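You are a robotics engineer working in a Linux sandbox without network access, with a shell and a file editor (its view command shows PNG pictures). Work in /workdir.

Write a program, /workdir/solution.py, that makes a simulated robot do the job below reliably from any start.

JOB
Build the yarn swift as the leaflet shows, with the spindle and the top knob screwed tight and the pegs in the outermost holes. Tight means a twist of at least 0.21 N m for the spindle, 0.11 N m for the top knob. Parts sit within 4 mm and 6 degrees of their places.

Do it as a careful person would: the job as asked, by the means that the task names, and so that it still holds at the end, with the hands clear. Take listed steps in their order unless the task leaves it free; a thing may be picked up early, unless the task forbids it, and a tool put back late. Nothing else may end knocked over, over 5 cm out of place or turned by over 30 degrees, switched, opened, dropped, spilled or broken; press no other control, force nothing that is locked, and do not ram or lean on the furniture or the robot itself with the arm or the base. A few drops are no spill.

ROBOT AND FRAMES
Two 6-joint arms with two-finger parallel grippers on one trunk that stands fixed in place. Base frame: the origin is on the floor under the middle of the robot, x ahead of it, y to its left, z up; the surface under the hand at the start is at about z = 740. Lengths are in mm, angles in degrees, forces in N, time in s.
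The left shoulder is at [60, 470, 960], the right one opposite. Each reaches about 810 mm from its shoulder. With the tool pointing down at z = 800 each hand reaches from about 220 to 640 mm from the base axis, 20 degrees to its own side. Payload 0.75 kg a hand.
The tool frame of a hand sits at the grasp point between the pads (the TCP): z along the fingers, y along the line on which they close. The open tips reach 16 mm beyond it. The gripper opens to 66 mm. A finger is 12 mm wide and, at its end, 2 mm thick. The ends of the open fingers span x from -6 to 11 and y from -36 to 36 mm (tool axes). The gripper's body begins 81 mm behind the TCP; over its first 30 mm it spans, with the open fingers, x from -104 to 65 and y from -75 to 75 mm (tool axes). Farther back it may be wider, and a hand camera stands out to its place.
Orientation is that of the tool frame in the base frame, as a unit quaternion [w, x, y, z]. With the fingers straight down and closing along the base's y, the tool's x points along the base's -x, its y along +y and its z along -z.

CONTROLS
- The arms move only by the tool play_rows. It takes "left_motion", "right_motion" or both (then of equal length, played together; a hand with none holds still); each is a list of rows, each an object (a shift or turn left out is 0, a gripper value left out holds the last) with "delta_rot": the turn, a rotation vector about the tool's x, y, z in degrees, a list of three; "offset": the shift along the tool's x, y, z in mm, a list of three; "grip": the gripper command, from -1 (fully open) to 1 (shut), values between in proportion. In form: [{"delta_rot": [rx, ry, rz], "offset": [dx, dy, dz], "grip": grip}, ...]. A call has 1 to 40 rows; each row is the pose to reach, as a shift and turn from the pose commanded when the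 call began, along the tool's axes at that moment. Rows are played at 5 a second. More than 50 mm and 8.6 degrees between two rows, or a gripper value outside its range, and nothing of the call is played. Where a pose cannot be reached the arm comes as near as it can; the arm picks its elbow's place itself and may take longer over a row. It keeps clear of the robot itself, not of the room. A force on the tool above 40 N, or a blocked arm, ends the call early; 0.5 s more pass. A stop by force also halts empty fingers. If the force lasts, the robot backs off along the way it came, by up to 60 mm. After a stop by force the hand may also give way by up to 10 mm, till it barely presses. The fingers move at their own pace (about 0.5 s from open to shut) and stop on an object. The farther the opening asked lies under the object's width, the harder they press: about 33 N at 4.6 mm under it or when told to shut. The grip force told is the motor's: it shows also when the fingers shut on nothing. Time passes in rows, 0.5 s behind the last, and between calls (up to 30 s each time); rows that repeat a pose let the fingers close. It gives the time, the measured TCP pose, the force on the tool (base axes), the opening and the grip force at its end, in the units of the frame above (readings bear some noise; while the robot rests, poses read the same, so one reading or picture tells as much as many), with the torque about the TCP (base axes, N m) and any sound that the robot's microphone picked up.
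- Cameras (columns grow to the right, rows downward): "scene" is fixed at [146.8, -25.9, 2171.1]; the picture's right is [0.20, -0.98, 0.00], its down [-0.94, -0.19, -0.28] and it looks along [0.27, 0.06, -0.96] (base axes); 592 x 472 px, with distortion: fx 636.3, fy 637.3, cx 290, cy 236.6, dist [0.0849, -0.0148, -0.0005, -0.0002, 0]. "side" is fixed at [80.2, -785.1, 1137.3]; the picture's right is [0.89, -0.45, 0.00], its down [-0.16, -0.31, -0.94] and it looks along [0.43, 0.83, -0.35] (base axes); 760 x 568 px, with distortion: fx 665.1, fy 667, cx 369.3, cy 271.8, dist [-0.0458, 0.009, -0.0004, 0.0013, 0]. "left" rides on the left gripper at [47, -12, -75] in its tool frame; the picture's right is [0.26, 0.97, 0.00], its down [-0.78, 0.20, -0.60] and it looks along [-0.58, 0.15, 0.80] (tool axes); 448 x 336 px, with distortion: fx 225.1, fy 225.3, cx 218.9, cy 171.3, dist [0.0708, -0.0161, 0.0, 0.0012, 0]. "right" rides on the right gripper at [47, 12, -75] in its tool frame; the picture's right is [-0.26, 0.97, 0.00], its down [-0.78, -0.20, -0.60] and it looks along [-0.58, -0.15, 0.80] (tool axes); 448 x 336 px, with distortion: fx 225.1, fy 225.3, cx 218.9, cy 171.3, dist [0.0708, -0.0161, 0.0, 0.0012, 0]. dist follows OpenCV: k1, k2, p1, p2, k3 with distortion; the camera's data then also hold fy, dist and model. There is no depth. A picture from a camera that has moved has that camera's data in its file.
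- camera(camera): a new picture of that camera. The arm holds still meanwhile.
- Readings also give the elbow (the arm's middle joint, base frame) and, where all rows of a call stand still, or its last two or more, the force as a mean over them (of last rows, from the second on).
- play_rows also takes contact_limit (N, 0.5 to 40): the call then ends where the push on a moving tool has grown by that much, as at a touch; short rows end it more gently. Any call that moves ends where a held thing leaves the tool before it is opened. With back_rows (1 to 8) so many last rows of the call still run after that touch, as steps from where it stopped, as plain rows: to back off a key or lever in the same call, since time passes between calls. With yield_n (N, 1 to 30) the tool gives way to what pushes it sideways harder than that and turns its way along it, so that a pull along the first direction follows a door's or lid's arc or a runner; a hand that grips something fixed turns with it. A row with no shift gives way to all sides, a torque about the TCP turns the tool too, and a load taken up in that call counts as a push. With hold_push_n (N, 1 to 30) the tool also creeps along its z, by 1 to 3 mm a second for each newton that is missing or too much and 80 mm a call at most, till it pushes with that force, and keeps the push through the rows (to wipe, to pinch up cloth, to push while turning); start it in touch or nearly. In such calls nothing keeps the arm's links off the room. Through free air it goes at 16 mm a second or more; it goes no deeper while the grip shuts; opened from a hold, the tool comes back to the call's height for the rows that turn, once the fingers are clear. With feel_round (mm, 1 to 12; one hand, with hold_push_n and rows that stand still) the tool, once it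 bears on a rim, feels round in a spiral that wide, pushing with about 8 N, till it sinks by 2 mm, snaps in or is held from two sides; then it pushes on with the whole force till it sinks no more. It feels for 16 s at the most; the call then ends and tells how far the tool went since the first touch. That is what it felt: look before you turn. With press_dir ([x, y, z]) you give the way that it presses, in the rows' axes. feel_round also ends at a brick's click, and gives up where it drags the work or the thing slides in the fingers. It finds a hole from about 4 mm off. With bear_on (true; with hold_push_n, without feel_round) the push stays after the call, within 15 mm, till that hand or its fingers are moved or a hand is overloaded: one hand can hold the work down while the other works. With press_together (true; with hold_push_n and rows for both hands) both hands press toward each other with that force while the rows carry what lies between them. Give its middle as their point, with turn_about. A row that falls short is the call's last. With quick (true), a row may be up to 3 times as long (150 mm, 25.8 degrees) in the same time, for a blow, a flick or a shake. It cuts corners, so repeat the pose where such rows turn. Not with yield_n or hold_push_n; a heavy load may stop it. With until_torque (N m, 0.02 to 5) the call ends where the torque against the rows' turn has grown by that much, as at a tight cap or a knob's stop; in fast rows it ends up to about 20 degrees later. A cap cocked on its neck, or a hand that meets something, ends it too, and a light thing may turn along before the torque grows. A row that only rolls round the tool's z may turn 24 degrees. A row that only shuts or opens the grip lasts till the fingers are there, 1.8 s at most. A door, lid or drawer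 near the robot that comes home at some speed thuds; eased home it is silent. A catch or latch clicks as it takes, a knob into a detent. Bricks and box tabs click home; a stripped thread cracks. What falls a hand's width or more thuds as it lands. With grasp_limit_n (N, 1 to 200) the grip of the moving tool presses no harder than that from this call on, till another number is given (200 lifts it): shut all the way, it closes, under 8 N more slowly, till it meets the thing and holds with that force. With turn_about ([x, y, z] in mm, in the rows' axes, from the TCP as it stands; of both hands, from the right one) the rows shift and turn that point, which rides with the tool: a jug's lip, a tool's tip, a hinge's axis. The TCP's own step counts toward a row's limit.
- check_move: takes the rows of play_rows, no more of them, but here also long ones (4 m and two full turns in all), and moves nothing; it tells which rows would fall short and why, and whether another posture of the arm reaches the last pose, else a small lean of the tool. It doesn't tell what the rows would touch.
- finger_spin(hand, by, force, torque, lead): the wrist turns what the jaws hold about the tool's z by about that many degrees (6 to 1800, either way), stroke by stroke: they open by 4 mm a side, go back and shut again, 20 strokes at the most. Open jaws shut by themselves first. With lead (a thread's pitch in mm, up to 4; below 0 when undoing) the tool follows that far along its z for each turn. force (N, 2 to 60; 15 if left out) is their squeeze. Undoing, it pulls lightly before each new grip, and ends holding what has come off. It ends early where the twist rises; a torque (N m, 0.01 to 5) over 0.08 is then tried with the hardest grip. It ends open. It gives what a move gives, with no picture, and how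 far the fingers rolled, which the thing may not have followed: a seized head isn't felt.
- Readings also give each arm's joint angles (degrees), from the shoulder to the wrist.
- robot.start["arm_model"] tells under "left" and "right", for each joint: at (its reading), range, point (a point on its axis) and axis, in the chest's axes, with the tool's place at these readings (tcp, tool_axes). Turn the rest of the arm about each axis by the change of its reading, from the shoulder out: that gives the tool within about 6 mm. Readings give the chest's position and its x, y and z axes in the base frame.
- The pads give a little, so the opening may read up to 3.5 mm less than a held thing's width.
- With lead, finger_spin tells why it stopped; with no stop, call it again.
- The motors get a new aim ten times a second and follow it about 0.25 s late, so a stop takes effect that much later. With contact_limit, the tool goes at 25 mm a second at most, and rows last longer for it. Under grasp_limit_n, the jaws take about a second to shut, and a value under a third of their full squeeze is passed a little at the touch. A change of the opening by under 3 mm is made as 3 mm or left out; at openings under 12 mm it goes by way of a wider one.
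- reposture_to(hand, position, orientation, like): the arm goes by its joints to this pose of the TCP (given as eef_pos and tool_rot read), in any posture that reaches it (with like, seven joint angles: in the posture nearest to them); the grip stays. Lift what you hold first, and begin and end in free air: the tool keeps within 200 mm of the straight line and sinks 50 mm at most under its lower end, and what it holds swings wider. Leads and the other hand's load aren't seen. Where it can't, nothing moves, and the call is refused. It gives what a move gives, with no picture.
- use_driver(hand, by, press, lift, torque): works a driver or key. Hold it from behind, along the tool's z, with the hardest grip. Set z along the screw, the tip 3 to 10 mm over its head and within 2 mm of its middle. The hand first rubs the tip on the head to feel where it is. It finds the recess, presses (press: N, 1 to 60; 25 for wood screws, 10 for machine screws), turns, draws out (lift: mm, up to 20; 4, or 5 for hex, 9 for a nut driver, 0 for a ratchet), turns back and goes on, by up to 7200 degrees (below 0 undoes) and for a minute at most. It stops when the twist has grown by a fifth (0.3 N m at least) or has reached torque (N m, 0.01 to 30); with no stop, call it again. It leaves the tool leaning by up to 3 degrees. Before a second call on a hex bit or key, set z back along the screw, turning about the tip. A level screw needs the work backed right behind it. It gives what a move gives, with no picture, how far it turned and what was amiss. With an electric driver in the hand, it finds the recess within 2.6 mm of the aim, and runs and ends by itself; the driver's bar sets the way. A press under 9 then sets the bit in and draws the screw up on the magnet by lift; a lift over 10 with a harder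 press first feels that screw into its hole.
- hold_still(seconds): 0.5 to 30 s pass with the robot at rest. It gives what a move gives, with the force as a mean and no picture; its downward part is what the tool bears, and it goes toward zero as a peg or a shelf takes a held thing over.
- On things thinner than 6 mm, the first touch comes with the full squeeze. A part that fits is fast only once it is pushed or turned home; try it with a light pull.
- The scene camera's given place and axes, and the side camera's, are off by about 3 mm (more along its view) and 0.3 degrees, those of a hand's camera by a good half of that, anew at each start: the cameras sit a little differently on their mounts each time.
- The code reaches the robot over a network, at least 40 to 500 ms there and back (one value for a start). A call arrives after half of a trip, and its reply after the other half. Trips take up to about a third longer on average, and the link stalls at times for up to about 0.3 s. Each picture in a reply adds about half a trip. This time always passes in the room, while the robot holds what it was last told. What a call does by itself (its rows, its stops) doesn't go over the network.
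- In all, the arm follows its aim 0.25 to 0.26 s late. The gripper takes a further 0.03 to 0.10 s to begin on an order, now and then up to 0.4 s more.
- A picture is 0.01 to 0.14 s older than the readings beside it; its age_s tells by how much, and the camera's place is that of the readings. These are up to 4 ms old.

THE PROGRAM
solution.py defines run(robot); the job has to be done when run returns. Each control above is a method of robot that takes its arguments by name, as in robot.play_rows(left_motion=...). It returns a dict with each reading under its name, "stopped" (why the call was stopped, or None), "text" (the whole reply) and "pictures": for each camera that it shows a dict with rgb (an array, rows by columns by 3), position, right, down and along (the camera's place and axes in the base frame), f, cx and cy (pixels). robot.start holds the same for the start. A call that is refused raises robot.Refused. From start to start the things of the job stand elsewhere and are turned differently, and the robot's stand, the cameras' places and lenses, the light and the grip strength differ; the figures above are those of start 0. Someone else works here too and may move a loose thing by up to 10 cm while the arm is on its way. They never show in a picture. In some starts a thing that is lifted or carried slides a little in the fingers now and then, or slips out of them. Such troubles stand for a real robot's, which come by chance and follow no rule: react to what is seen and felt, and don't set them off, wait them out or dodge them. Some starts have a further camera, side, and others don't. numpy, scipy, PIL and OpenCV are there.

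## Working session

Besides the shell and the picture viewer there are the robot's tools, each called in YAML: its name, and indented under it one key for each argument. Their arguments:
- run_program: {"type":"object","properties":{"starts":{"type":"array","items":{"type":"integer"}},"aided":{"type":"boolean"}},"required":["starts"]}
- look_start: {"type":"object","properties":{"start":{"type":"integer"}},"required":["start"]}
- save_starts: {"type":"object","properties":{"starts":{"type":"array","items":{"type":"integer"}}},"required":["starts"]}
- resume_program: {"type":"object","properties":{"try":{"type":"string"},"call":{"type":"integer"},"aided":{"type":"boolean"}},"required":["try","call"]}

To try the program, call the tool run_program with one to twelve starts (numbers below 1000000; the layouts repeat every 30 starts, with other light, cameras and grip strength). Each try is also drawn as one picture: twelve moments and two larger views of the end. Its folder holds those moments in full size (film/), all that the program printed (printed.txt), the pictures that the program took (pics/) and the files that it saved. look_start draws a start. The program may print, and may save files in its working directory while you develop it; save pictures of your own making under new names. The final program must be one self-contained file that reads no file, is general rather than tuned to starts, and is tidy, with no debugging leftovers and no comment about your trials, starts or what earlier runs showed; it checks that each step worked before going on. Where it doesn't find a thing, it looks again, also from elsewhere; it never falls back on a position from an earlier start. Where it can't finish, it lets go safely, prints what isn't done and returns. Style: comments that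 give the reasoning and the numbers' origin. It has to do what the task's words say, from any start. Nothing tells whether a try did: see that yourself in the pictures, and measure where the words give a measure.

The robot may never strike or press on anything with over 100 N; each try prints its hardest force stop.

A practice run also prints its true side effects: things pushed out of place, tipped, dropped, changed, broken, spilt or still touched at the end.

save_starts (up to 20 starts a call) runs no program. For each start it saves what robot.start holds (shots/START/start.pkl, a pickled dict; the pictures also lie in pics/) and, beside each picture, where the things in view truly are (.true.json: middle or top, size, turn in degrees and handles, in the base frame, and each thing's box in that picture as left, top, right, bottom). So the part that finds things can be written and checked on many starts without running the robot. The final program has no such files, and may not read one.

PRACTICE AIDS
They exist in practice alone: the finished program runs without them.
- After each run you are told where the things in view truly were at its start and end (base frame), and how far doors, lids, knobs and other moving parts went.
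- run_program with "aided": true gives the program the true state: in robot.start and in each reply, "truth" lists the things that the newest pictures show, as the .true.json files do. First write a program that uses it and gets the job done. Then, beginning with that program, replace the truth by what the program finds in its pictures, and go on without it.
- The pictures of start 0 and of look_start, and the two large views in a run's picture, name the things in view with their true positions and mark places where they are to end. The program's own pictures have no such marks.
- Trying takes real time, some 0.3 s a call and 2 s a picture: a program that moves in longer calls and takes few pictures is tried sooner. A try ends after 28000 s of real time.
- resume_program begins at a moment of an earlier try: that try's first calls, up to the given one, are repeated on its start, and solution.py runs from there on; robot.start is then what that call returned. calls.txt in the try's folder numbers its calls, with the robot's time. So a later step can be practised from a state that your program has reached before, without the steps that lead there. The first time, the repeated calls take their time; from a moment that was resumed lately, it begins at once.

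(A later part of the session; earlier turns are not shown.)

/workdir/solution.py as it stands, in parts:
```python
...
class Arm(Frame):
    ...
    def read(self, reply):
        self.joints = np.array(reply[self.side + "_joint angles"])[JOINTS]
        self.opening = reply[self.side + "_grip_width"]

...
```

```bash
cd /workdir && cp final_v5.py solution.py && wc -l solution.py && python3 -c "import ast;ast.parse(open('solution.py').read());print('ok')" && grep -n "open(\|pickle\|truth\|savez\|imwrite" solution.py | head; sed -n 1,60p solution.py
```

```text
2618 solution.py
ok
785:    def truth(self, q):
797:        return self.truth(self.joints)[0]
801:        result[:, self.slot] = self.truth(self.joints)[1]
814:            aim = aim @ inverse(self.truth(q - self.state[:6])[0]) @ T
994:        T = arm.truth(q)[0] if T is None else T
2304:        self.travel(arm, arm.truth(self.over_axis(arm, thing, 100 if thing.kind == "spindle" else 45, start))[0], opening)
2307:            aim = arm.truth(self.over_axis(arm, thing, height, start))[0]
"""Builds the yarn swift: base bar, foot bar, spindle, spacer, washer, two arms, washer, top knob and four pegs.

The arms' readings are several degrees off, so nothing is placed by them alone. Each part is a model of a few
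solids, whose edges are fitted to the pictures; one Kalman filter holds the poses of all parts and cameras
and the errors of both arms. The scene camera finds the parts, and a hand camera measures each before it is
taken, in the jaws, and on its seat. Grips, the building site and changes of grip are planned on the models.
Before each step the table is looked over again, and a step that has gone wrong is begun anew.
"""
import collections
import contextlib
import functools
import itertools
import math

import cv2
import numpy as np
from scipy.spatial import ConvexHull
from scipy.spatial.transform import Rotation

# Lengths are in mm, angles in degrees, poses are 4 x 4 matrices in the base frame.

# ---------------------------------------------------------------- geometry

UP = np.array([0.0, 0.0, 1.0])
inverse = np.linalg.inv


def rot(vector):
    return cv2.Rodrigues(np.radians(np.asarray(vector, float)))[0]


def rotvec(matrix):
    return np.degrees(Rotation.from_matrix(matrix).as_rotvec())


def pose(place=(0, 0, 0), axes=np.eye(3)):
    result = np.eye(4)
    result[:3, :3], result[:3, 3] = axes, place
    return result


def spin(angle):
    return pose(axes=rot([0, 0, angle]))


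def apply(T, points):
    return np.asarray(points, float) @ T[:3, :3].T + T[:3, 3]


def raised(T, height):
    return pose(UP * height) @ T


def nudge(T, step, about):
    """T shifted by step[:3] and turned by the rotation vector step[3:] about a point."""
    turn = rot(step[3:])
    return pose(about + step[:3] - turn @ about, turn) @ T


def unit(v):
```

run_program:
  starts: [336,337,338,339,340,341,342,343,344,345,346,347]

```text
start 336: the program ran to its end; ended at 1304 s after 738 calls; force stops 0; side effects: none; picture: runs/060_start336/film.png
truly, at the start (base frame, mm): swift base bar middle [568.0, 96.0, 752.0], turned -96.0 degrees; swift foot bar middle [383.0, 363.0, 752.0], turned -84.0 degrees; spacer middle [229.0, 379.0, 750.0], turned 30.0 degrees; thick washer middle [496.0, -75.0, 744.0], turned 164.0 degrees; swift arm middle [266.0, -143.0, 749.0], turned 95.0 degrees; swift arm middle [297.0, 312.0, 749.0], turned -92.0 degrees; thick washer middle [406.0, 92.0, 744.0], turned 77.0 degrees; yarn peg middle [411.0, -123.0, 807.0], turned -102.0 degrees; yarn peg middle [401.0, -170.0, 807.0], turned -102.0 degrees; yarn peg middle [392.0, -217.0, 807.0], turned -102.0 degrees; yarn peg middle [382.0, -264.0, 807.0], turned -102.0 degrees; spindle middle [564.0, 323.0, 755.0], turned -69.0 degrees; top knob middle [468.0, 377.0, 752.0], turned 153.0 degrees; peg block middle [397.0, -194.0, 755.0], turned -102.0 degrees; steel rod middle [536.0, -428.0, 836.0], turned -90.0 degrees; cork brake ring middle [328.0, -420.0, 744.0], turned -90.0 degrees
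truly, at the end (base frame, mm): swift base bar middle [438.0, 123.0, 752.0], turned -149.0 degrees; swift foot bar middle [438.0, 123.0, 752.0], turned -59.0 degrees; spacer middle [439.0, 123.0, 796.0], turned -78.0 degrees; thick washer middle [438.0, 123.0, 836.0], turned -172.0 degrees; swift arm middle [438.0, 124.0, 823.0], turned 159.0 degrees; swift arm middle [438.0, 124.0, 823.0], turned 68.0 degrees; thick washer middle [439.0, 123.0, 810.0], turned 117.0 degrees; yarn peg middle [370.0, -44.0, 876.0], turned -97.0 degrees; yarn peg middle [269.0, 189.0, 876.0], turned 174.0 degrees; yarn peg middle [506.0, 291.0, 876.0], turned 100.0 degrees; yarn peg middle [607.0, 58.0, 876.0], turned 24.0 degrees; spindle middle [438.0, 123.0, 798.0], turned 112.0 degrees; top knob middle [438.0, 123.0, 853.0], turned -34.0 degrees; cork brake ring middle [328.0, -580.0, 744.0], turned -90.0 degrees; yarn guide post middle [458.0, -590.0, 808.0], turned -90.0 degrees; cork brake ring middle [358.0, -500.0, 744.0], turned -90.0 degrees
The swift is built.

start 337: the program ran to its end; ended at 1289 s after 701 calls; force stops 0; side effects: none; picture: runs/060_start337/film.png
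truly, at the start (base frame, mm): swift base bar middle [429.0, 100.0, 752.0], turned 98.0 degrees; swift foot bar middle [382.0, 441.0, 752.0], turned 90.0 degrees; spacer middle [529.0, 362.0, 750.0], turned 110.0 degrees; thick washer middle [511.0, 9.0, 744.0], turned 164.0 degrees; swift arm middle [256.0, -131.0, 749.0], turned -86.0 degrees; swift arm middle [286.0, 304.0, 749.0], turned -77.0 degrees; thick washer middle [515.0, 177.0, 744.0], turned 148.0 degrees; yarn peg middle [411.0, -106.0, 807.0], turned -69.0 degrees; yarn peg middle [428.0, -151.0, 807.0], turned -69.0 degrees; yarn peg middle [446.0, -196.0, 807.0], turned -69.0 degrees; yarn peg middle [463.0, -240.0, 807.0], turned -69.0 degrees; spindle middle [606.0, 451.0, 755.0], turned -52.0 degrees; top knob middle [584.0, 265.0, 752.0], turned 64.0 degrees; peg block middle [437.0, -173.0, 755.0], turned -69.0 degrees; spindle block middle [468.0, 490.0, 754.0], turned -90.0 degrees; leaflet middle [698.0, 0.0, 873.0], turned -80.0 degrees
truly, at the end (base frame, mm): swift base bar middle [394.0, 311.0, 752.0], turned -130.0 degrees; swift foot bar middle [394.0, 311.0, 752.0], turned -39.0 degrees; spacer middle [395.0, 311.0, 796.0], turned 90.0 degrees; thick washer middle [394.0, 311.0, 836.0], turned 14.0 degrees; swift arm middle [394.0, 312.0, 823.0], turned 166.0 degrees; swift arm middle [394.0, 312.0, 823.0], turned -105.0 degrees; thick washer middle [394.0, 311.0, 810.0], turned 127.0 degrees; yarn peg middle [569.0, 268.0, 876.0], turned -119.0 degrees; yarn peg middle [348.0, 136.0, 876.0], turned 45.0 degrees; yarn peg middle [219.0, 356.0, 876.0], turned 107.0 degrees; yarn peg middle [440.0, 487.0, 876.0], turned 88.0 degrees; spindle middle [394.0, 311.0, 798.0], turned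 -26.0 degrees; top knob middle [394.0, 311.0, 853.0], turned -67.0 degrees; cork brake ring middle [328.0, -580.0, 744.0], turned -90.0 degrees; yarn guide post middle [458.0, -590.0, 808.0], turned -90.0 degrees; cork brake ring middle [358.0, -500.0, 744.0], turned -90.0 degrees
The swift is built.

start 338: the program ran to its end; ended at 1160 s after 661 calls; force stops 0; side effects: none; picture: runs/060_start338/film.png
truly, at the start (base frame, mm): swift base bar middle [425.0, 113.0, 752.0], turned -89.0 degrees; swift foot bar middle [582.0, 368.0, 752.0], turned 74.0 degrees; spacer middle [355.0, 107.0, 750.0], turned 16.0 degrees; thick washer middle [556.0, 26.0, 744.0], turned -168.0 degrees; swift arm middle [438.0, -238.0, 749.0], turned 178.0 degrees; swift arm middle [277.0, 385.0, 749.0], turned -87.0 degrees; thick washer middle [558.0, 163.0, 744.0], turned 162.0 degrees; yarn peg middle [315.0, -22.0, 807.0], turned -107.0 degrees; yarn peg middle [301.0, -68.0, 807.0], turned -107.0 degrees; yarn peg middle [286.0, -114.0, 807.0], turned -107.0 degrees; yarn peg middle [272.0, -160.0, 807.0], turned -107.0 degrees; spindle middle [317.0, 552.0, 758.0], turned 27.0 degrees; top knob middle [503.0, 118.0, 752.0], turned -98.0 degrees; peg block middle [294.0, -91.0, 755.0], turned -107.0 degrees; cork brake ring middle [328.0, -320.0, 744.0], turned -90.0 degrees; steel rod middle [536.0, -328.0, 836.0], turned -90.0 degrees
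truly, at the end (base frame, mm): swift base bar middle [455.0, 385.0, 752.0], turned 66.0 degrees; swift foot bar middle [455.0, 385.0, 752.0], turned -23.0 degrees; spacer middle [455.0, 385.0, 796.0], turned 47.0 degrees; thick washer middle [455.0, 385.0, 836.0], turned -95.0 degrees; swift arm middle [455.0, 385.0, 823.0], turned -64.0 degrees; swift arm middle [455.0, 385.0, 823.0], turned 26.0 degrees; thick washer middle [455.0, 385.0, 810.0], turned 130.0 degrees; yarn peg middle [535.0, 223.0, 876.0], turned -79.0 degrees; yarn peg middle [617.0, 465.0, 876.0], turned -49.0 degrees; yarn peg middle [293.0, 305.0, 876.0], turned -63.0 degrees; yarn peg middle [374.0, 547.0, 876.0], turned -17.0 degrees; spindle middle [455.0, 385.0, 798.0], turned -126.0 degrees; top knob middle [455.0, 385.0, 853.0], turned -81.0 degrees; cork brake ring middle [328.0, -480.0, 744.0], turned -90.0 degrees; lazy kate base middle [451.0, -700.0, 761.0], turned -90.0 degrees; yarn guide post middle [458.0, -490.0, 808.0], turned -90.0 degrees
The swift is built.

start 339: the program ran to its end; ended at 1524 s after 873 calls; force stops 0; side effects: none; picture: runs/060_start339/film.png
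truly, at the start (base frame, mm): swift base bar middle [381.0, 17.0, 752.0], turned 75.0 degrees; swift foot bar middle [305.0, 308.0, 752.0], turned -96.0 degrees; spacer middle [478.0, 96.0, 750.0], turned 65.0 degrees; thick washer middle [503.0, 22.0, 744.0], turned 74.0 degrees; swift arm middle [226.0, -207.0, 749.0], turned -89.0 degrees; swift arm middle [219.0, 296.0, 749.0], turned -90.0 degrees; thick washer middle [396.0, 212.0, 744.0], turned 6.0 degrees; yarn peg middle [371.0, -221.0, 807.0], turned -65.0 degrees; yarn peg middle [392.0, -265.0, 807.0], turned -65.0 degrees; yarn peg middle [412.0, -308.0, 807.0], turned -65.0 degrees; yarn peg middle [432.0, -352.0, 807.0], turned -65.0 degrees; spindle middle [539.0, 157.0, 755.0], turned -4.0 degrees; top knob middle [566.0, 103.0, 752.0], turned 23.0 degrees; peg block middle [402.0, -287.0, 755.0], turned -65.0 degrees
truly, at the end (base frame, mm): swift base bar middle [417.0, 245.0, 752.0], turned 88.0 degrees; swift foot bar middle [417.0, 245.0, 752.0], turned -1.0 degrees; spacer middle [417.0, 245.0, 796.0], turned 15.0 degrees; thick washer middle [417.0, 245.0, 836.0], turned 2.0 degrees; swift arm middle [418.0, 245.0, 823.0], turned -119.0 degrees; swift arm middle [418.0, 245.0, 823.0], turned -29.0 degrees; thick washer middle [417.0, 244.0, 810.0], turned -54.0 degrees; yarn peg middle [328.0, 87.0, 876.0], turned -44.0 degrees; yarn peg middle [577.0, 158.0, 876.0], turned 61.0 degrees; yarn peg middle [506.0, 402.0, 876.0], turned 149.0 degrees; yarn peg middle [258.0, 331.0, 876.0], turned -130.0 degrees; spindle middle [417.0, 245.0, 798.0], turned -52.0 degrees; top knob middle [417.0, 245.0, 853.0], turned 4.0 degrees; yarn guide post middle [408.0, -640.0, 808.0], turned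 -90.0 degrees; steel rod middle [486.0, -578.0, 836.0], turned -90.0 degrees; cork brake ring middle [278.0, -630.0, 744.0], turned -90.0 degrees
The swift is built.

start 340: the program ran to its end; ended at 659 s after 269 calls; force stops 0; side effects: none; picture: runs/060_start340/film.png
truly, at the start (base frame, mm): swift base bar middle [432.0, 13.0, 752.0], turned -13.0 degrees; swift foot bar middle [306.0, 372.0, 752.0], turned -88.0 degrees; spacer middle [415.0, 301.0, 750.0], turned -51.0 degrees; thick washer middle [347.0, -357.0, 744.0], turned -85.0 degrees; swift arm middle [228.0, -163.0, 749.0], turned 96.0 degrees; swift arm middle [219.0, 261.0, 749.0], turned -96.0 degrees; thick washer middle [410.0, 185.0, 744.0], turned 105.0 degrees; yarn peg middle [360.0, -139.0, 807.0], turned -104.0 degrees; yarn peg middle [348.0, -186.0, 807.0], turned -104.0 degrees; yarn peg middle [337.0, -233.0, 807.0], turned -104.0 degrees; yarn peg middle [325.0, -279.0, 807.0], turned -104.0 degrees; spindle middle [513.0, 261.0, 755.0], turned -79.0 degrees; top knob middle [342.0, 149.0, 752.0], turned -99.0 degrees; peg block middle [342.0, -209.0, 755.0], turned -104.0 degrees; steel rod middle [486.0, -428.0, 836.0], turned -90.0 degrees; cork brake ring middle [278.0, -420.0, 744.0], turned -90.0 degrees
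truly, at the end (base frame, mm): swift base bar middle [407.0, 122.0, 752.0], turned -1.0 degrees; swift foot bar middle [407.0, 121.0, 752.0], turned 89.0 degrees; spacer middle [415.0, 301.0, 750.0], turned -51.0 degrees; thick washer middle [347.0, -357.0, 744.0], turned -85.0 degrees; swift arm middle [228.0, -163.0, 749.0], turned 96.0 degrees; swift arm middle [239.0, 258.0, 749.0], turned -96.0 degrees; thick washer middle [310.0, 227.0, 744.0], turned 59.0 degrees; yarn peg middle [360.0, -139.0, 807.0], turned -104.0 degrees; yarn peg middle [348.0, -186.0, 807.0], turned -104.0 degrees; yarn peg middle [337.0, -233.0, 807.0], turned -104.0 degrees; yarn peg middle [325.0, -279.0, 807.0], turned -104.0 degrees; spindle middle [407.0, 122.0, 798.0], turned -9.0 degrees; top knob middle [325.0, 392.0, 752.0], turned -72.0 degrees; yarn guide post middle [408.0, -590.0, 808.0], turned -90.0 degrees; cork brake ring middle [278.0, -580.0, 744.0], turned -90.0 degrees; steel rod middle [486.0, -528.0, 836.0], turned -90.0 degrees
Stopped because there is no room to put the knob aside. Not done: fit the spacer, fit the washer, fit the dark arm, fit the light arm, fit the washer, fit the knob, fit the peg, fit the peg, fit the peg, fit the peg.

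start 341: the program ran to its end; ended at 1265 s after 668 calls; force stops 0; side effects: none; picture: runs/060_start341/film.png
truly, at the start (base frame, mm): swift base bar middle [412.0, -74.0, 752.0], turned -93.0 degrees; swift foot bar middle [348.0, 235.0, 752.0], turned -91.0 degrees; spacer middle [486.0, -56.0, 750.0], turned -130.0 degrees; thick washer middle [569.0, -90.0, 744.0], turned -150.0 degrees; swift arm middle [308.0, -310.0, 749.0], turned -94.0 degrees; swift arm middle [272.0, 200.0, 749.0], turned -88.0 degrees; thick washer middle [297.0, -57.0, 744.0], turned -158.0 degrees; yarn peg middle [457.0, -292.0, 807.0], turned -100.0 degrees; yarn peg middle [448.0, -339.0, 807.0], turned -100.0 degrees; yarn peg middle [440.0, -386.0, 807.0], turned -100.0 degrees; yarn peg middle [432.0, -434.0, 807.0], turned -100.0 degrees; spindle middle [657.0, 333.0, 755.0], turned -83.0 degrees; top knob middle [505.0, 192.0, 752.0], turned -94.0 degrees; peg block middle [444.0, -363.0, 755.0], turned -100.0 degrees; spindle block middle [468.0, 340.0, 754.0], turned -90.0 degrees
truly, at the end (base frame, mm): swift base bar middle [460.0, 87.0, 752.0], turned 37.0 degrees; swift foot bar middle [460.0, 87.0, 752.0], turned -53.0 degrees; spacer middle [460.0, 86.0, 796.0], turned -106.0 degrees; thick washer middle [460.0, 86.0, 810.0], turned 67.0 degrees; swift arm middle [460.0, 86.0, 823.0], turned -59.0 degrees; swift arm middle [460.0, 86.0, 823.0], turned -148.0 degrees; thick washer middle [460.0, 86.0, 836.0], turned 84.0 degrees; yarn peg middle [306.0, -9.0, 876.0], turned -58.0 degrees; yarn peg middle [553.0, -69.0, 876.0], turned 45.0 degrees; yarn peg middle [367.0, 242.0, 876.0], turned 135.0 degrees; yarn peg middle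 [614.0, 181.0, 876.0], turned 155.0 degrees; spindle middle [460.0, 87.0, 798.0], turned -113.0 degrees; top knob middle [460.0, 87.0, 853.0], turned -70.0 degrees; cork brake ring middle [358.0, -650.0, 744.0], turned -90.0 degrees; cork brake ring middle [328.0, -570.0, 744.0], turned -90.0 degrees; cork brake ring middle [328.0, -730.0, 744.0], turned -90.0 degrees
The swift is built.

start 342: the program ran to its end; ended at 1521 s after 795 calls; force stops 0; side effects: none; picture: runs/060_start342/film.png
truly, at the start (base frame, mm): swift base bar middle [465.0, 46.0, 752.0], turned 79.0 degrees; swift foot bar middle [333.0, 187.0, 752.0], turned -85.0 degrees; spacer middle [428.0, 245.0, 750.0], turned -61.0 degrees; thick washer middle [515.0, -196.0, 744.0], turned -60.0 degrees; swift arm middle [273.0, -230.0, 749.0], turned -84.0 degrees; swift arm middle [251.0, 214.0, 749.0], turned -88.0 degrees; thick washer middle [542.0, 3.0, 744.0], turned -85.0 degrees; yarn peg middle [378.0, -219.0, 807.0], turned -78.0 degrees; yarn peg middle [388.0, -265.0, 807.0], turned -78.0 degrees; yarn peg middle [398.0, -312.0, 807.0], turned -78.0 degrees; yarn peg middle [408.0, -359.0, 807.0], turned -78.0 degrees; spindle middle [545.0, 366.0, 755.0], turned -81.0 degrees; top knob middle [558.0, 122.0, 752.0], turned -179.0 degrees; peg block middle [393.0, -289.0, 755.0], turned -78.0 degrees; spindle block middle [418.0, 340.0, 754.0], turned -90.0 degrees; steel rod middle [486.0, -578.0, 836.0], turned -90.0 degrees
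truly, at the end (base frame, mm): swift base bar middle [438.0, 99.0, 752.0], turned 60.0 degrees; swift foot bar middle [438.0, 99.0, 752.0], turned -30.0 degrees; spacer middle [438.0, 99.0, 796.0], turned -35.0 degrees; thick washer middle [438.0, 99.0, 836.0], turned -53.0 degrees; swift arm middle [438.0, 99.0, 823.0], turned -144.0 degrees; swift arm middle [438.0, 99.0, 823.0], turned -54.0 degrees; thick washer middle [438.0, 99.0, 810.0], turned -111.0 degrees; yarn peg middle [292.0, -7.0, 876.0], turned -54.0 degrees; yarn peg middle [544.0, -47.0, 876.0], turned 47.0 degrees; yarn peg middle [585.0, 205.0, 876.0], turned 148.0 degrees; yarn peg middle [332.0, 245.0, 876.0], turned -155.0 degrees; spindle middle [438.0, 99.0, 798.0], turned 18.0 degrees; top knob middle [438.0, 99.0, 853.0], turned -161.0 degrees; steel rod middle [486.0, -628.0, 836.0], turned -90.0 degrees; steel rod middle [486.0, -678.0, 836.0], turned -90.0 degrees; steel rod middle [486.0, -578.0, 836.0], turned -90.0 degrees
The swift is built.

start 343: the program ran to its end; ended at 660 s after 307 calls; force stops 0; side effects: none; picture: runs/060_start343/film.png
truly, at the start (base frame, mm): swift base bar middle [498.0, 59.0, 752.0], turned -25.0 degrees; swift foot bar middle [346.0, 313.0, 752.0], turned -86.0 degrees; spacer middle [441.0, 315.0, 750.0], turned 158.0 degrees; thick washer middle [394.0, -110.0, 744.0], turned 86.0 degrees; swift arm middle [280.0, -220.0, 749.0], turned -90.0 degrees; swift arm middle [255.0, 199.0, 749.0], turned -88.0 degrees; thick washer middle [501.0, -103.0, 744.0], turned -140.0 degrees; yarn peg middle [345.0, -227.0, 807.0], turned -81.0 degrees; yarn peg middle [353.0, -275.0, 807.0], turned -81.0 degrees;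 yarn peg middle [361.0, -322.0, 807.0], turned -81.0 degrees; yarn peg middle [368.0, -369.0, 807.0], turned -81.0 degrees; spindle middle [445.0, 228.0, 755.0], turned 146.0 degrees; top knob middle [674.0, 275.0, 752.0], turned -27.0 degrees; spindle block middle [468.0, 390.0, 754.0], turned -90.0 degrees; peg block middle [357.0, -298.0, 755.0], turned -81.0 degrees
truly, at the end (base frame, mm): swift base bar middle [443.0, 89.0, 752.0], turned 39.0 degrees; swift foot bar middle [443.0, 88.0, 752.0], turned -50.0 degrees; spacer middle [441.0, 315.0, 750.0], turned 158.0 degrees; thick washer middle [394.0, -110.0, 744.0], turned 86.0 degrees; swift arm middle [280.0, -220.0, 749.0], turned -90.0 degrees; swift arm middle [255.0, 199.0, 749.0], turned -88.0 degrees; thick washer middle [501.0, -103.0, 744.0], turned -140.0 degrees; yarn peg middle [345.0, -227.0, 807.0], turned -81.0 degrees; yarn peg middle [353.0, -275.0, 807.0], turned -81.0 degrees; yarn peg middle [361.0, -322.0, 807.0], turned -81.0 degrees; yarn peg middle [368.0, -369.0, 807.0], turned -81.0 degrees; spindle middle [443.0, 89.0, 798.0], turned 6.0 degrees; top knob middle [674.0, 275.0, 752.0], turned -27.0 degrees; cork brake ring middle [328.0, -680.0, 744.0], turned -90.0 degrees; cork brake ring middle [358.0, -600.0, 744.0], turned -90.0 degrees; yarn guide post middle [458.0, -690.0, 808.0], turned -90.0 degrees
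Stopped because the spacer lies otherwise than was planned for. Not done: fit the spacer, fit the washer, fit the dark arm, fit the light arm, fit the washer, fit the knob, fit the peg, fit the peg, fit the peg, fit the peg.

start 344: the program ran to its end; ended at 1413 s after 703 calls; force stops 0; side effects: none; picture: runs/060_start344/film.png
truly, at the start (base frame, mm): swift base bar middle [447.0, 10.0, 752.0], turned 81.0 degrees; swift foot bar middle [362.0, 363.0, 752.0], turned 93.0 degrees; spacer middle [544.0, 177.0, 750.0], turned -22.0 degrees; thick washer middle [368.0, -287.0, 744.0], turned 44.0 degrees; swift arm middle [271.0, -216.0, 749.0], turned -88.0 degrees; swift arm middle [270.0, 250.0, 749.0], turned -97.0 degrees; thick washer middle [532.0, -76.0, 744.0], turned 16.0 degrees; yarn peg middle [550.0, -234.0, 807.0], turned -120.0 degrees; yarn peg middle [526.0, -275.0, 807.0], turned -120.0 degrees; yarn peg middle [502.0, -317.0, 807.0], turned -120.0 degrees; yarn peg middle [478.0, -358.0, 807.0], turned -120.0 degrees; spindle middle [454.0, 194.0, 755.0], turned -7.0 degrees; top knob middle [555.0, 340.0, 752.0], turned -82.0 degrees; peg block middle [514.0, -296.0, 755.0], turned -120.0 degrees; spindle block middle [468.0, 390.0, 754.0], turned -90.0 degrees; steel rod middle [536.0, -528.0, 836.0], turned -90.0 degrees
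truly, at the end (base frame, mm): swift base bar middle [431.0, 91.0, 752.0], turned -155.0 degrees; swift foot bar middle [431.0, 91.0, 752.0], turned -64.0 degrees; spacer middle [430.0, 91.0, 796.0], turned -76.0 degrees; thick washer middle [431.0, 91.0, 836.0], turned 18.0 degrees; swift arm middle [431.0, 91.0, 823.0], turned -57.0 degrees; swift arm middle [431.0, 91.0, 823.0], turned -146.0 degrees; thick washer middle [431.0, 91.0, 810.0], turned -129.0 degrees; yarn peg middle [282.0, -11.0, 876.0], turned -86.0 degrees; yarn peg middle [531.0, -60.0, 876.0], turned 3.0 degrees; yarn peg middle [581.0, 193.0, 876.0], turned 110.0 degrees; yarn peg middle [332.0, 242.0, 876.0], turned 136.0 degrees; spindle middle [431.0, 91.0, 798.0], turned 142.0 degrees; top knob middle [431.0, 91.0, 853.0], turned -127.0 degrees; yarn guide post middle [458.0, -690.0, 808.0], turned -90.0 degrees; cork brake ring middle [328.0, -680.0, 744.0], turned -90.0 degrees; cork brake ring middle [358.0, -600.0, 744.0], turned -90.0 degrees
The swift is built.

start 345: the program ran to its end; ended at 1479 s after 682 calls; force stops 0; side effects: none; picture: runs/060_start345/film.png
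truly, at the start (base frame, mm): swift base bar middle [617.0, -213.0, 752.0], turned 102.0 degrees; swift foot bar middle [368.0, 196.0, 752.0], turned -90.0 degrees; spacer middle [589.0, 325.0, 750.0], turned 110.0 degrees; thick washer middle [256.0, -235.0, 744.0], turned -127.0 degrees; swift arm middle [386.0, -215.0, 749.0], turned -85.0 degrees; swift arm middle [286.0, 214.0, 749.0], turned -88.0 degrees; thick washer middle [652.0, 123.0, 744.0], turned 170.0 degrees; yarn peg middle [491.0, -124.0, 807.0], turned -78.0 degrees; yarn peg middle [501.0, -171.0, 807.0], turned -78.0 degrees; yarn peg middle [511.0, -218.0, 807.0], turned -78.0 degrees; yarn peg middle [521.0, -265.0, 807.0], turned -78.0 degrees; spindle middle [491.0, 244.0, 755.0], turned 108.0 degrees; top knob middle [547.0, 9.0, 752.0], turned 156.0 degrees; steel rod middle [536.0, -528.0, 836.0], turned -90.0 degrees; steel rod middle [536.0, -578.0, 836.0], turned -90.0 degrees; peg block middle [506.0, -194.0, 755.0], turned -78.0 degrees
truly, at the end (base frame, mm): swift base bar middle [471.0, 185.0, 752.0], turned 80.0 degrees; swift foot bar middle [471.0, 185.0, 752.0], turned -10.0 degrees; spacer middle [471.0, 185.0, 796.0], turned 88.0 degrees; thick washer middle [471.0, 185.0, 836.0], turned 40.0 degrees; swift arm middle [471.0, 185.0, 823.0], turned 61.0 degrees; swift arm middle [471.0, 185.0, 823.0], turned 150.0 degrees; thick washer middle [471.0, 185.0, 810.0], turned -65.0 degrees; yarn peg middle [383.0, 28.0, 876.0], turned -59.0 degrees; yarn peg middle [316.0, 278.0, 876.0], turned -134.0 degrees; yarn peg middle [560.0, 342.0, 876.0], turned 136.0 degrees; yarn peg middle [628.0, 94.0, 876.0], turned 59.0 degrees; spindle middle [471.0, 185.0, 798.0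], turned 20.0 degrees; top knob middle [471.0, 185.0, 853.0], turned -159.0 degrees; cork brake ring middle [328.0, -680.0, 744.0], turned -90.0 degrees; yarn guide post middle [458.0, -690.0, 808.0], turned -90.0 degrees; cork brake ring middle [358.0, -600.0, 744.0], turned -90.0 degrees
The swift is built.

start 346: the program ran to its end; ended at 1305 s after 694 calls; force stops 0; side effects: none; picture: runs/060_start346/film.png
truly, at the start (base frame, mm): swift base bar middle [480.0, -35.0, 752.0], turned 144.0 degrees; swift foot bar middle [366.0, 301.0, 752.0], turned -92.0 degrees; spacer middle [627.0, 130.0, 750.0], turned -64.0 degrees; thick washer middle [645.0, -223.0, 744.0], turned -17.0 degrees; swift arm middle [307.0, -151.0, 749.0], turned -90.0 degrees; swift arm middle [273.0, 271.0, 749.0], turned -97.0 degrees; thick washer middle [536.0, 197.0, 744.0], turned -104.0 degrees; yarn peg middle [433.0, -185.0, 807.0], turned -107.0 degrees; yarn peg middle [419.0, -231.0, 807.0], turned -107.0 degrees; yarn peg middle [405.0, -277.0, 807.0], turned -107.0 degrees; yarn peg middle [392.0, -323.0, 807.0], turned -107.0 degrees; spindle middle [507.0, 303.0, 755.0], turned 169.0 degrees; top knob middle [607.0, 243.0, 752.0], turned 42.0 degrees; peg block middle [412.0, -254.0, 755.0], turned -107.0 degrees; steel rod middle [536.0, -478.0, 836.0], turned -90.0 degrees; cork brake ring middle [328.0, -470.0, 744.0], turned -90.0 degrees
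truly, at the end (base frame, mm): swift base bar middle [448.0, 123.0, 752.0], turned 75.0 degrees; swift foot bar middle [448.0, 123.0, 752.0], turned -15.0 degrees; spacer middle [448.0, 124.0, 796.0], turned -78.0 degrees; thick washer middle [448.0, 123.0, 836.0], turned 142.0 degrees; swift arm middle [448.0, 124.0, 823.0], turned 68.0 degrees; swift arm middle [448.0, 124.0, 823.0], turned 157.0 degrees; thick washer middle [448.0, 123.0, 810.0], turned 0.0 degrees; yarn peg middle [381.0, -45.0, 876.0], turned -97.0 degrees; yarn peg middle [281.0, 193.0, 876.0], turned -169.0 degrees; yarn peg middle [615.0, 54.0, 876.0], turned 79.0 degrees; yarn peg middle [515.0, 292.0, 876.0], turned 70.0 degrees; spindle middle [448.0, 123.0, 798.0], turned 177.0 degrees; top knob middle [448.0, 123.0, 853.0], turned 48.0 degrees; cork brake ring middle [328.0, -630.0, 744.0], turned -90.0 degrees; yarn guide post middle [458.0, -640.0, 808.0], turned -90.0 degrees; cork brake ring middle [358.0, -550.0, 744.0], turned -90.0 degrees
The swift is built.

start 347: the program ran to its end; ended at 1254 s after 727 calls; force stops 0; side effects: none; picture: runs/060_start347/film.png
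truly, at the start (base frame, mm): swift base bar middle [362.0, 187.0, 752.0], turned 48.0 degrees; swift foot bar middle [298.0, 471.0, 752.0], turned -78.0 degrees; spacer middle [601.0, 361.0, 750.0], turned 60.0 degrees; thick washer middle [415.0, -111.0, 744.0], turned -70.0 degrees; swift arm middle [567.0, -85.0, 749.0], turned -89.0 degrees; swift arm middle [215.0, 315.0, 749.0], turned -91.0 degrees; thick washer middle [587.0, 541.0, 744.0], turned 54.0 degrees; yarn peg middle [268.0, -81.0, 807.0], turned -105.0 degrees; yarn peg middle [255.0, -128.0, 807.0], turned -105.0 degrees; yarn peg middle [242.0, -174.0, 807.0], turned -105.0 degrees; yarn peg middle [230.0, -220.0, 807.0], turned -105.0 degrees; spindle middle [541.0, 232.0, 755.0], turned -68.0 degrees; top knob middle [449.0, 335.0, 752.0], turned 37.0 degrees; peg block middle [249.0, -151.0, 755.0], turned -105.0 degrees; spindle block middle [418.0, 540.0, 754.0], turned -90.0 degrees; steel rod middle [486.0, -378.0, 836.0], turned -90.0 degrees
truly, at the end (base frame, mm): swift base bar middle [408.0, 121.0, 752.0], turned -148.0 degrees; swift foot bar middle [408.0, 121.0, 752.0], turned 122.0 degrees; spacer middle [407.0, 121.0, 796.0], turned 20.0 degrees; thick washer middle [408.0, 121.0, 810.0], turned 169.0 degrees; swift arm middle [408.0, 121.0, 823.0], turned 175.0 degrees; swift arm middle [407.0, 121.0, 823.0], turned 85.0 degrees; thick washer middle [408.0, 121.0, 836.0], turned -141.0 degrees; yarn peg middle [391.0, -59.0, 876.0], turned -110.0 degrees; yarn peg middle [588.0, 107.0, 876.0], turned -140.0 degrees; yarn peg middle [227.0, 136.0, 876.0], turned 162.0 degrees; yarn peg middle [424.0, 301.0, 876.0], turned 128.0 degrees; spindle middle [408.0, 121.0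, 798.0], turned -16.0 degrees; top knob middle [408.0, 121.0, 853.0], turned 10.0 degrees; yarn guide post middle [408.0, -540.0, 808.0], turned -90.0 degrees; cork brake ring middle [278.0, -530.0, 744.0], turned -90.0 degrees; steel rod middle [486.0, -478.0, 836.0], turned -90.0 degrees
The swift is built.
```

```bash
cd /workdir && cat runs/060_start340/printed.txt | tail -20; echo ------; cat runs/060_start343/printed.txt | tail -20; ls runs/060_start340 runs/060_start343; ls src; wc -l src/*
```

```text
Stopped because there is no room to put the knob aside. Not done: fit the spacer, fit the washer, fit the dark arm, fit the light arm, fit the washer, fit the knob, fit the peg, fit the peg, fit the peg, fit the peg.
------
Stopped because the spacer lies otherwise than was planned for. Not done: fit the spacer, fit the washer, fit the dark arm, fit the light arm, fit the washer, fit the knob, fit the peg, fit the peg, fit the peg, fit the peg.
runs/060_start340:
calls.txt
film
film.png
pics
printed.txt
solution.py

runs/060_start343:
calls.txt
film
film.png
pics
printed.txt
solution.py
a_geometry.py
b_vision.py
c_world.py
d_arm.py
e_cell.py
f_survey.py
g_grips.py
h_hands.py
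i_fits.py
j_job.py
   216 src/a_geometry.py
   318 src/b_vision.py
   170 src/c_world.py
   192 src/d_arm.py
   169 src/e_cell.py
   351 src/f_survey.py
   212 src/g_grips.py
   414 src/h_hands.py
   317 src/i_fits.py
   297 src/j_job.py
  2656 total
```

```bash
cd /workdir && grep -n "no room to put\|lies otherwise than" src/*; cat src/j_job.py
```

```text
src/h_hands.py:175:            raise Trouble("the %s lies otherwise than was planned for" % thing.kind)
src/j_job.py:85:                    raise Trouble("there is no room to put the %s aside" % thing.kind)
# ---------------------------------------------------------------- the job

# For each part: what it goes on, the height of its seat there, and how far above that it first touches.
# The spindle and the knob come to rest on the start of their threads.
SEATS = {"foot bar": ("base bar", 0, 12), "spindle": ("base bar", 11.5, 12), "spacer": ("base bar", 46, 65),
         "dark arm": ("base bar", 74, 37), "light arm": ("dark arm", 0, 28), "knob": ("base bar", 107.7, 3.3)}
WASHER_SEATS = (("base bar", 66, 45), ("base bar", 92, 19))
# For each thread: the height at which it is home, the twist that the job asks for (N m) and the push that
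# keeps the swift from turning along (N).
THREADS = {"spindle": (5.3, 0.21, 14), "knob": (101, 0.11, 9)}
# The floor that the cross needs, with 12 mm to spare, and room for the hand round the spindle.
BASE_FLOOR = [box((-137, 137), (-34, 34), (0, 60), TABLE, False)]
SITE_FLOOR = BASE_FLOOR + [box((-34, 34), (-137, 137), (0, 60), TABLE, False), cylinder(170, 0, 60, TABLE, 0, False)]
SWEEP = [cylinder(404, 70, 96, TABLE, 0, False), cylinder(384, 70, 200, TABLE, 0, False)]    # of the arms and pegs
MISHAPS = (Trouble, ArithmeticError, ValueError)       # a fit that breaks down also counts as a step gone wrong


class Job(Fitter):
    """The leaflet's steps, and what is done when one goes wrong."""
    surveyed = sorted_out = False

    def site_cost(self, place, fixed):
        """How well the hands reach a swift at a place, and how freely its arms turn there."""
        spare = [np.minimum(q - JOINT_LOW, JOINT_HIGH - q)[:5].min() if q is not None else 0 for arm in self.arms
                 for q in [arm.solve(tool_pose(place + UP * z, heading(place - arm.shoulder))) for z in (40, 180)]]
        spare = np.reshape(spare, (2, 2)).min(1).max()
        if spare < 8:
            return np.inf
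        room = Bodies([(solid, pose(place)) for solid in SWEEP]).gap(fixed, 40)
        # A hand reaches 570 mm from its shoulder pointing down, and farther the more it leans.
        lean = min(max(norm((self.part["peg block"].place - arm.shoulder)[:2]),
                       norm((place - arm.shoulder)[:2]) - PEG_HOLES[-1], 570) - 570 for arm in self.arms)
        return max(0, 1 - spare / 25) + 3 * (1 - room / 40) ** 2 + (lean / 50) ** 2 if room > 8 else np.inf

    def choose_site(self):
        """The pose of the base bar at which the swift is best reached and the fewest parts are in its way."""
        loose = self.loose()
        fixed = self.standing(loose)
        places = np.array([(x, y, TABLE_Z) for x in np.arange(self.low[0], self.high[0], 10)
                           for y in np.arange(self.low[1], self.high[1], 10)])
        bodies = Bodies(fixed)
        cost = np.array([self.site_cost(place, bodies) for place in places])
        places, cost = places[cost < np.inf], cost[cost < np.inf]
        floor, floors = Floor(self, fixed), {t: Floor(self, t.items(), 300) for t in loose if t is not self.base}
        best = (np.inf, None)
        for yaw in range(0, 180 if len(places) else 0, 10):
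            outlines = [footprint([(solid, spin(yaw))]) for solid in SITE_FLOOR]
            whole = np.vstack(outlines + [outlines[-1] * share for share in (0.3, 0.65)])
            room = floor.room(places, whole)
            total = cost + np.where(room > 5, np.maximum(0, 1 - room / 30), np.inf)
            for thing, own in floors.items():
                room = own.room(places, outlines[0] if thing.kind == "foot bar" else whole)
                # Moving a part aside costs more the larger it is; a tight fit costs a little.
                total += (0.8 + thing.reach / 100) * np.where(room < 12, 1, 0.3 * np.maximum(0, 1 - room / 40))
            best = min(best, (total.min(), pose(places[total.argmin()]) @ spin(yaw)), key=first)
        if best[0] == np.inf:
            raise Trouble("there is no room for the swift")
        LOG("site", best[0], best[1][:3, 3], heading(best[1][:, 0]))
        return best[1]

    def hemmed_in(self, thing, site):
        """Whether the finished swift, however its arms are turned, would keep the hands from a part."""
        column = [(cylinder(32, 0, 126, TABLE, 0, False), site)]
        for turn in range(0, 90, 15) if thing in (self.washers[1], self.part["knob"]) else (None,):
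            arms = [item for kind, k in (("dark arm", 0), ("light arm", 90)) if turn is not None
                    for item in self.part[kind].items(raised(site, 74) @ spin(turn + k))]
            if Stance(self, thing, thing.pose, besides=column + arms).ease() < 2:
                return False
        return True

    def clear(self, site, floor, but):
        """Move aside the parts that lie on some of the site's floor, or that the swift would hem in."""
        self.reserved = [(solid, site) for solid in SITE_FLOOR]
        needed, sweep = Bodies([(solid, site) for solid in floor]), [(SWEEP[0], site)]
        for thing in self.loose():
            in_the_way = Bodies(thing.items()).gap(needed, 7) < 7
            if thing is not but and (in_the_way or (thing.reach < 30 and self.hemmed_in(thing, site))):
                start, goal = self.resting_stance(thing), self.goal(thing, raised(site, 130), 0)
                late = thing in (self.washers[1], self.part["knob"])
                stance = (late and self.relay(start, goal, 4 + start.ease(), sweep) or self.relay(start, goal)
                          or self.relay(start, start))
                if stance:
                    self.shift(start, stance)
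                elif in_the_way:
                    raise Trouble("there is no room to put the %s aside" % thing.kind)

    def goal(self, thing, at, entry):
        # The knob is given its first turn as it is held, so the hand has to stand straight over it.
        drop = LAST_DROP.get(thing.kind, 0)
        return Stance(self, thing, raised(at, drop), entry + 28 - drop, True, 1 if thing.kind == "knob" else MOST_LEAN)

    def replant(self, peg, holes):
        """Move a peg to the handiest of some holes off the swift, each given by its carrier, seat and depth."""
        start = self.resting_stance(peg)
        goals = [(self.goal(peg, carrier.pose @ seat, depth), carrier, depth) for carrier, seat, depth in holes]
        goal, carrier, depth = min(goals, key=lambda option: start.link(option[0])[0])
        arm = self.put_in(goal, carrier, depth)
        self.sight(arm, peg)

    def return_pegs(self):
        block = self.part["peg block"]
        for peg in self.pegs:
            if peg.parent and peg.root not in (block, self.base) and peg.known and block.known:
                self.replant(peg, [(block, inverse(block.pose) @ hole, BLOCK_DEPTH) for hole in self.free_holes()])

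    def uncover(self, thing):
        """Where the pegs keep both hands from a part, stand the nearest in a loose arm while the part is moved."""
        pegs = sorted((peg for peg in self.pegs if peg.parent is self.part["peg block"] and peg.known),
                      key=lambda peg: norm(peg.place - thing.centre))
        best = (np.inf, 0, None)
        for count in range(len(pegs) + 1):
            if RELAY * count < best[0]:
                with self.without(pegs[:count]):
                    start = self.resting_stance(thing)
                best = min(best, (RELAY * count + start.ease(), count, start), key=first)
        _, count, start = best
        if count:
            aside = self.relay(start, start, besides=[item for peg in pegs for item in peg.items()])
            arms = [bar for bar in (self.dark, self.part["light arm"]) if bar.known and bar is not thing]
            if aside and arms:
                for peg in pegs[:count]:
                    self.replant(peg, self.peg_holes(arms, PEG_HOLES[::2]))
                self.shift(self.resting_stance(thing), Stance(self, thing, aside.at))
                self.return_pegs()

    def peg_holes(self, bars, distances):
        """The empty holes at some distances from the middle of some arms: each one's arm, seat and depth."""
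        seats = [pose([side * x, 0, 18 - PEG_DEPTH]) for x in distances for side in (-1, 1)]
        return [(bar, seat, PEG_DEPTH) for bar in bars for seat in seats
                if all(norm(peg.state[:2, 3] - seat[:2, 3]) > 20 for peg in self.pegs
                       if peg.parent is bar and (peg.seated or not bar.seated))]

    def lay_base(self):
        site = self.choose_site()
        self.washers.sort(key=lambda washer: norm(washer.place - site[:3, 3]))     # the nearer one is used first
        self.clear(site, BASE_FLOOR, self.base)
        self.reserved = []
        self.set_down(*self.fetch(Stance(self, self.base, site)))
        self.base.seated = True

    def seats(self, thing):
        """The seats that a part may take: what each is on, its pose there and the height of the first touch."""
        if thing.kind == "peg":
            return self.peg_holes(self.upper_cross(), PEG_HOLES[-1:])
        carrier, height, entry = SEATS.get(thing.kind) or WASHER_SEATS[self.washers.index(thing)]
        turns = range(0, 180, 15) if thing is self.dark else (90 * (thing.kind in BARS),)
        return [(self.part[carrier], raised(spin(turn), height), entry) for turn in turns]

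    def best_seat(self, thing, limit):
        """The cost of the seat to which a part is most easily brought, its stance, carrier and entry."""
        start, best = self.resting_stance(thing), (limit, None, None, None)
        # A part that lies under one of the swift's arms can't be lifted.
        overhead = Bodies([item for bar in self.upper_cross() if bar is not thing for item in bar.items()])
        room = Bodies(thing.items(raised(thing.pose, 74))).gap(overhead, 25) if self.dark.seated and not thing.parent else 25
        for carrier, seat, entry in self.seats(thing) if room > 8 else []:
            goal = self.goal(thing, carrier.pose @ seat, entry)
            # Right over the base bar, the dark arm shows badly.
            price = 1 - room / 25 + (thing is self.dark and abs(seat[0, 0]) > 0.9)
            price += start.effort(goal, best[0] - price)
            if price < best[0] and not start.link(goal)[1] and not self.relay(start, goal, enough=np.inf):
                price += 4 * RELAY             # there is no spot for the change of grip till others make room
            best = min(best, (price, goal, carrier, entry), key=first)
        return best

    def present(self, thing):
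        """Turn the swift's arms if that makes a part easier to take up or to put in."""
        state, least, best = self.dark.state, np.inf, 0
        for angle in sorted(range(-135, 136, 15), key=abs):
            price = bool(angle) + abs(angle) / 300
            if price < least:
                self.dark.state = state @ spin(angle)
                cost, goal, _, _ = self.best_seat(thing, least - price)
                self.dark.state = state
                if goal and (not angle or self.swing_plan(angle)):
                    least, best = price + cost, angle
        LOG("present", thing.kind, least, best)
        if best:
            self.swing(best)

    def put_on(self, thing):
        if thing.root is self.base and self.recheck(thing):
            return
        if not self.dark.seated:
            self.clear(self.base.pose, SITE_FLOOR if thing.kind == "foot bar" else BASE_FLOOR, thing)
        self.reserved = [(solid, self.base.pose) for solid in SITE_FLOOR]
        if self.dark.seated:
            self.present(thing)
        self.unblock(thing)
        _, goal, carrier, entry = self.best_seat(thing, np.inf)
        if not goal:
            self.give_up_on(thing)
        if not self.sits(self.put_in(goal, carrier, entry), thing):
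            raise Trouble("the %s does not sit in its place" % thing.kind)

    def to_do(self):
        """The leaflet's steps that are not yet done, in its order: each part, and whether it only needs screwing."""
        part = self.part
        order = [self.base, part["foot bar"], part["spindle"], part["spacer"], self.washers[0],
                 self.dark, part["light arm"], self.washers[1], part["knob"], *self.pegs]
        return [(t, t.seated) for t in order if not t.seated or (t.kind in THREADS and not t.tight)]

    def advance(self):
        """Look the table over and do the first step that is not done."""
        for arm in self.arms:
            if arm.held:
                self.let_go(arm)
        if not self.surveyed:
            self.survey()
            self.surveyed = True
        view = self.review()
        for peg in self.pegs:
            if peg.seated and self.hole_shows(view, peg):
                self.recheck(peg)
        for thing in self.things:
            if not thing.known and not thing.parent and (thing.kind in BITES or len(self.family(thing)) > 1):
                self.seek(thing)
        if not self.sorted_out:
            self.tell_apart()
            self.sorted_out = True
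        for thing in self.loose() if not self.base.seated else ():     # the choice of the site rests on all of them
            if not thing.confirmed and thing.missed_here < 2:
                self.confirm(thing)
        for bar in filter(on_side, self.loose()):
            self.lay_flat(bar)
        self.return_pegs()
        for thing in self.loose() if not self.dark.seated else ():     # later the swift's arms are in the way
            self.unblock(thing)
            self.uncover(thing)
        for thing, screwing in self.to_do()[:1]:
            SAVE(self, "%s_%d" % (thing.kind.replace(" ", "") + "_screw" * screwing, _DEV["calls"]))  # DEV
            if screwing:
                self.screw(thing, *THREADS[thing.kind])
            elif thing is self.base:
                self.lay_base()
            else:
                self.put_on(thing)

    def let_go(self, arm, anywhere=False):
        """Whatever the hand was at: put back what it holds, open it and draw it clear."""
        thing = arm.held
        if thing and not self.between_jaws(arm):
            # It may have fallen back to where it came from; if not, the next look will tell.
            arm.held, (parent, state) = None, arm.origin
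            if parent and thing.kind == "peg":
                thing.attach(parent, parent.pose @ state, PEG_PLAY)
            else:
                self.lose(thing)
        if arm.held and anywhere:
            self.leave(arm)
        elif arm.held:
            self.draw_off(arm)
            self.put_back(arm)
        elif not arm.parked:
            self.press(arm, 0)
            self.set_jaws(arm, min(FULL_OPENING, max(arm.opening + 8, 30)))
            if arm.place[2] < TABLE_Z + 220:
                self.withdraw(arm, backed(arm.pose, 50 if lean(arm.pose) > 10 else 90))

    def recover(self):
        for arm in self.arms:
            for anywhere in (False, False, False, True):
                try:
                    self.let_go(arm, anywhere)
                    break
                except MISHAPS:
                    LOG("RECOVER", _tb.format_exc(0).strip())
                    if not arm.held:
                        break

    def work(self):
        """Do the steps; one that goes wrong is begun again after a new look. Returns what stopped the work."""
        failures = collections.Counter()
        while True:
            step = tuple(self.to_do()[:1])     # with none left, there is a last look at the whole
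            try:
                self.advance()
                if not step and not self.to_do():
                    return None
            except MISHAPS as trouble:
                LOG("TROUBLE", step and step[0][0].kind, trouble, "" if isinstance(trouble, Trouble) else _tb.format_exc())
                self.recover()
                failures[step] += 1
                if failures[step] == 10:
                    return trouble


def run(robot):
    job = Job(robot)
    trouble = job.work()
    for arm in job.arms:
        with contextlib.suppress(*MISHAPS):
            job.park(arm)
    if trouble:
        steps = ["%s the %s" % ("tighten" if screwing else "fit", thing.kind) for thing, screwing in job.to_do()]
        print("Stopped because %s. Not done: %s." % (trouble, ", ".join(steps) or "the last check"))
    else:
        print("The swift is built.")
```

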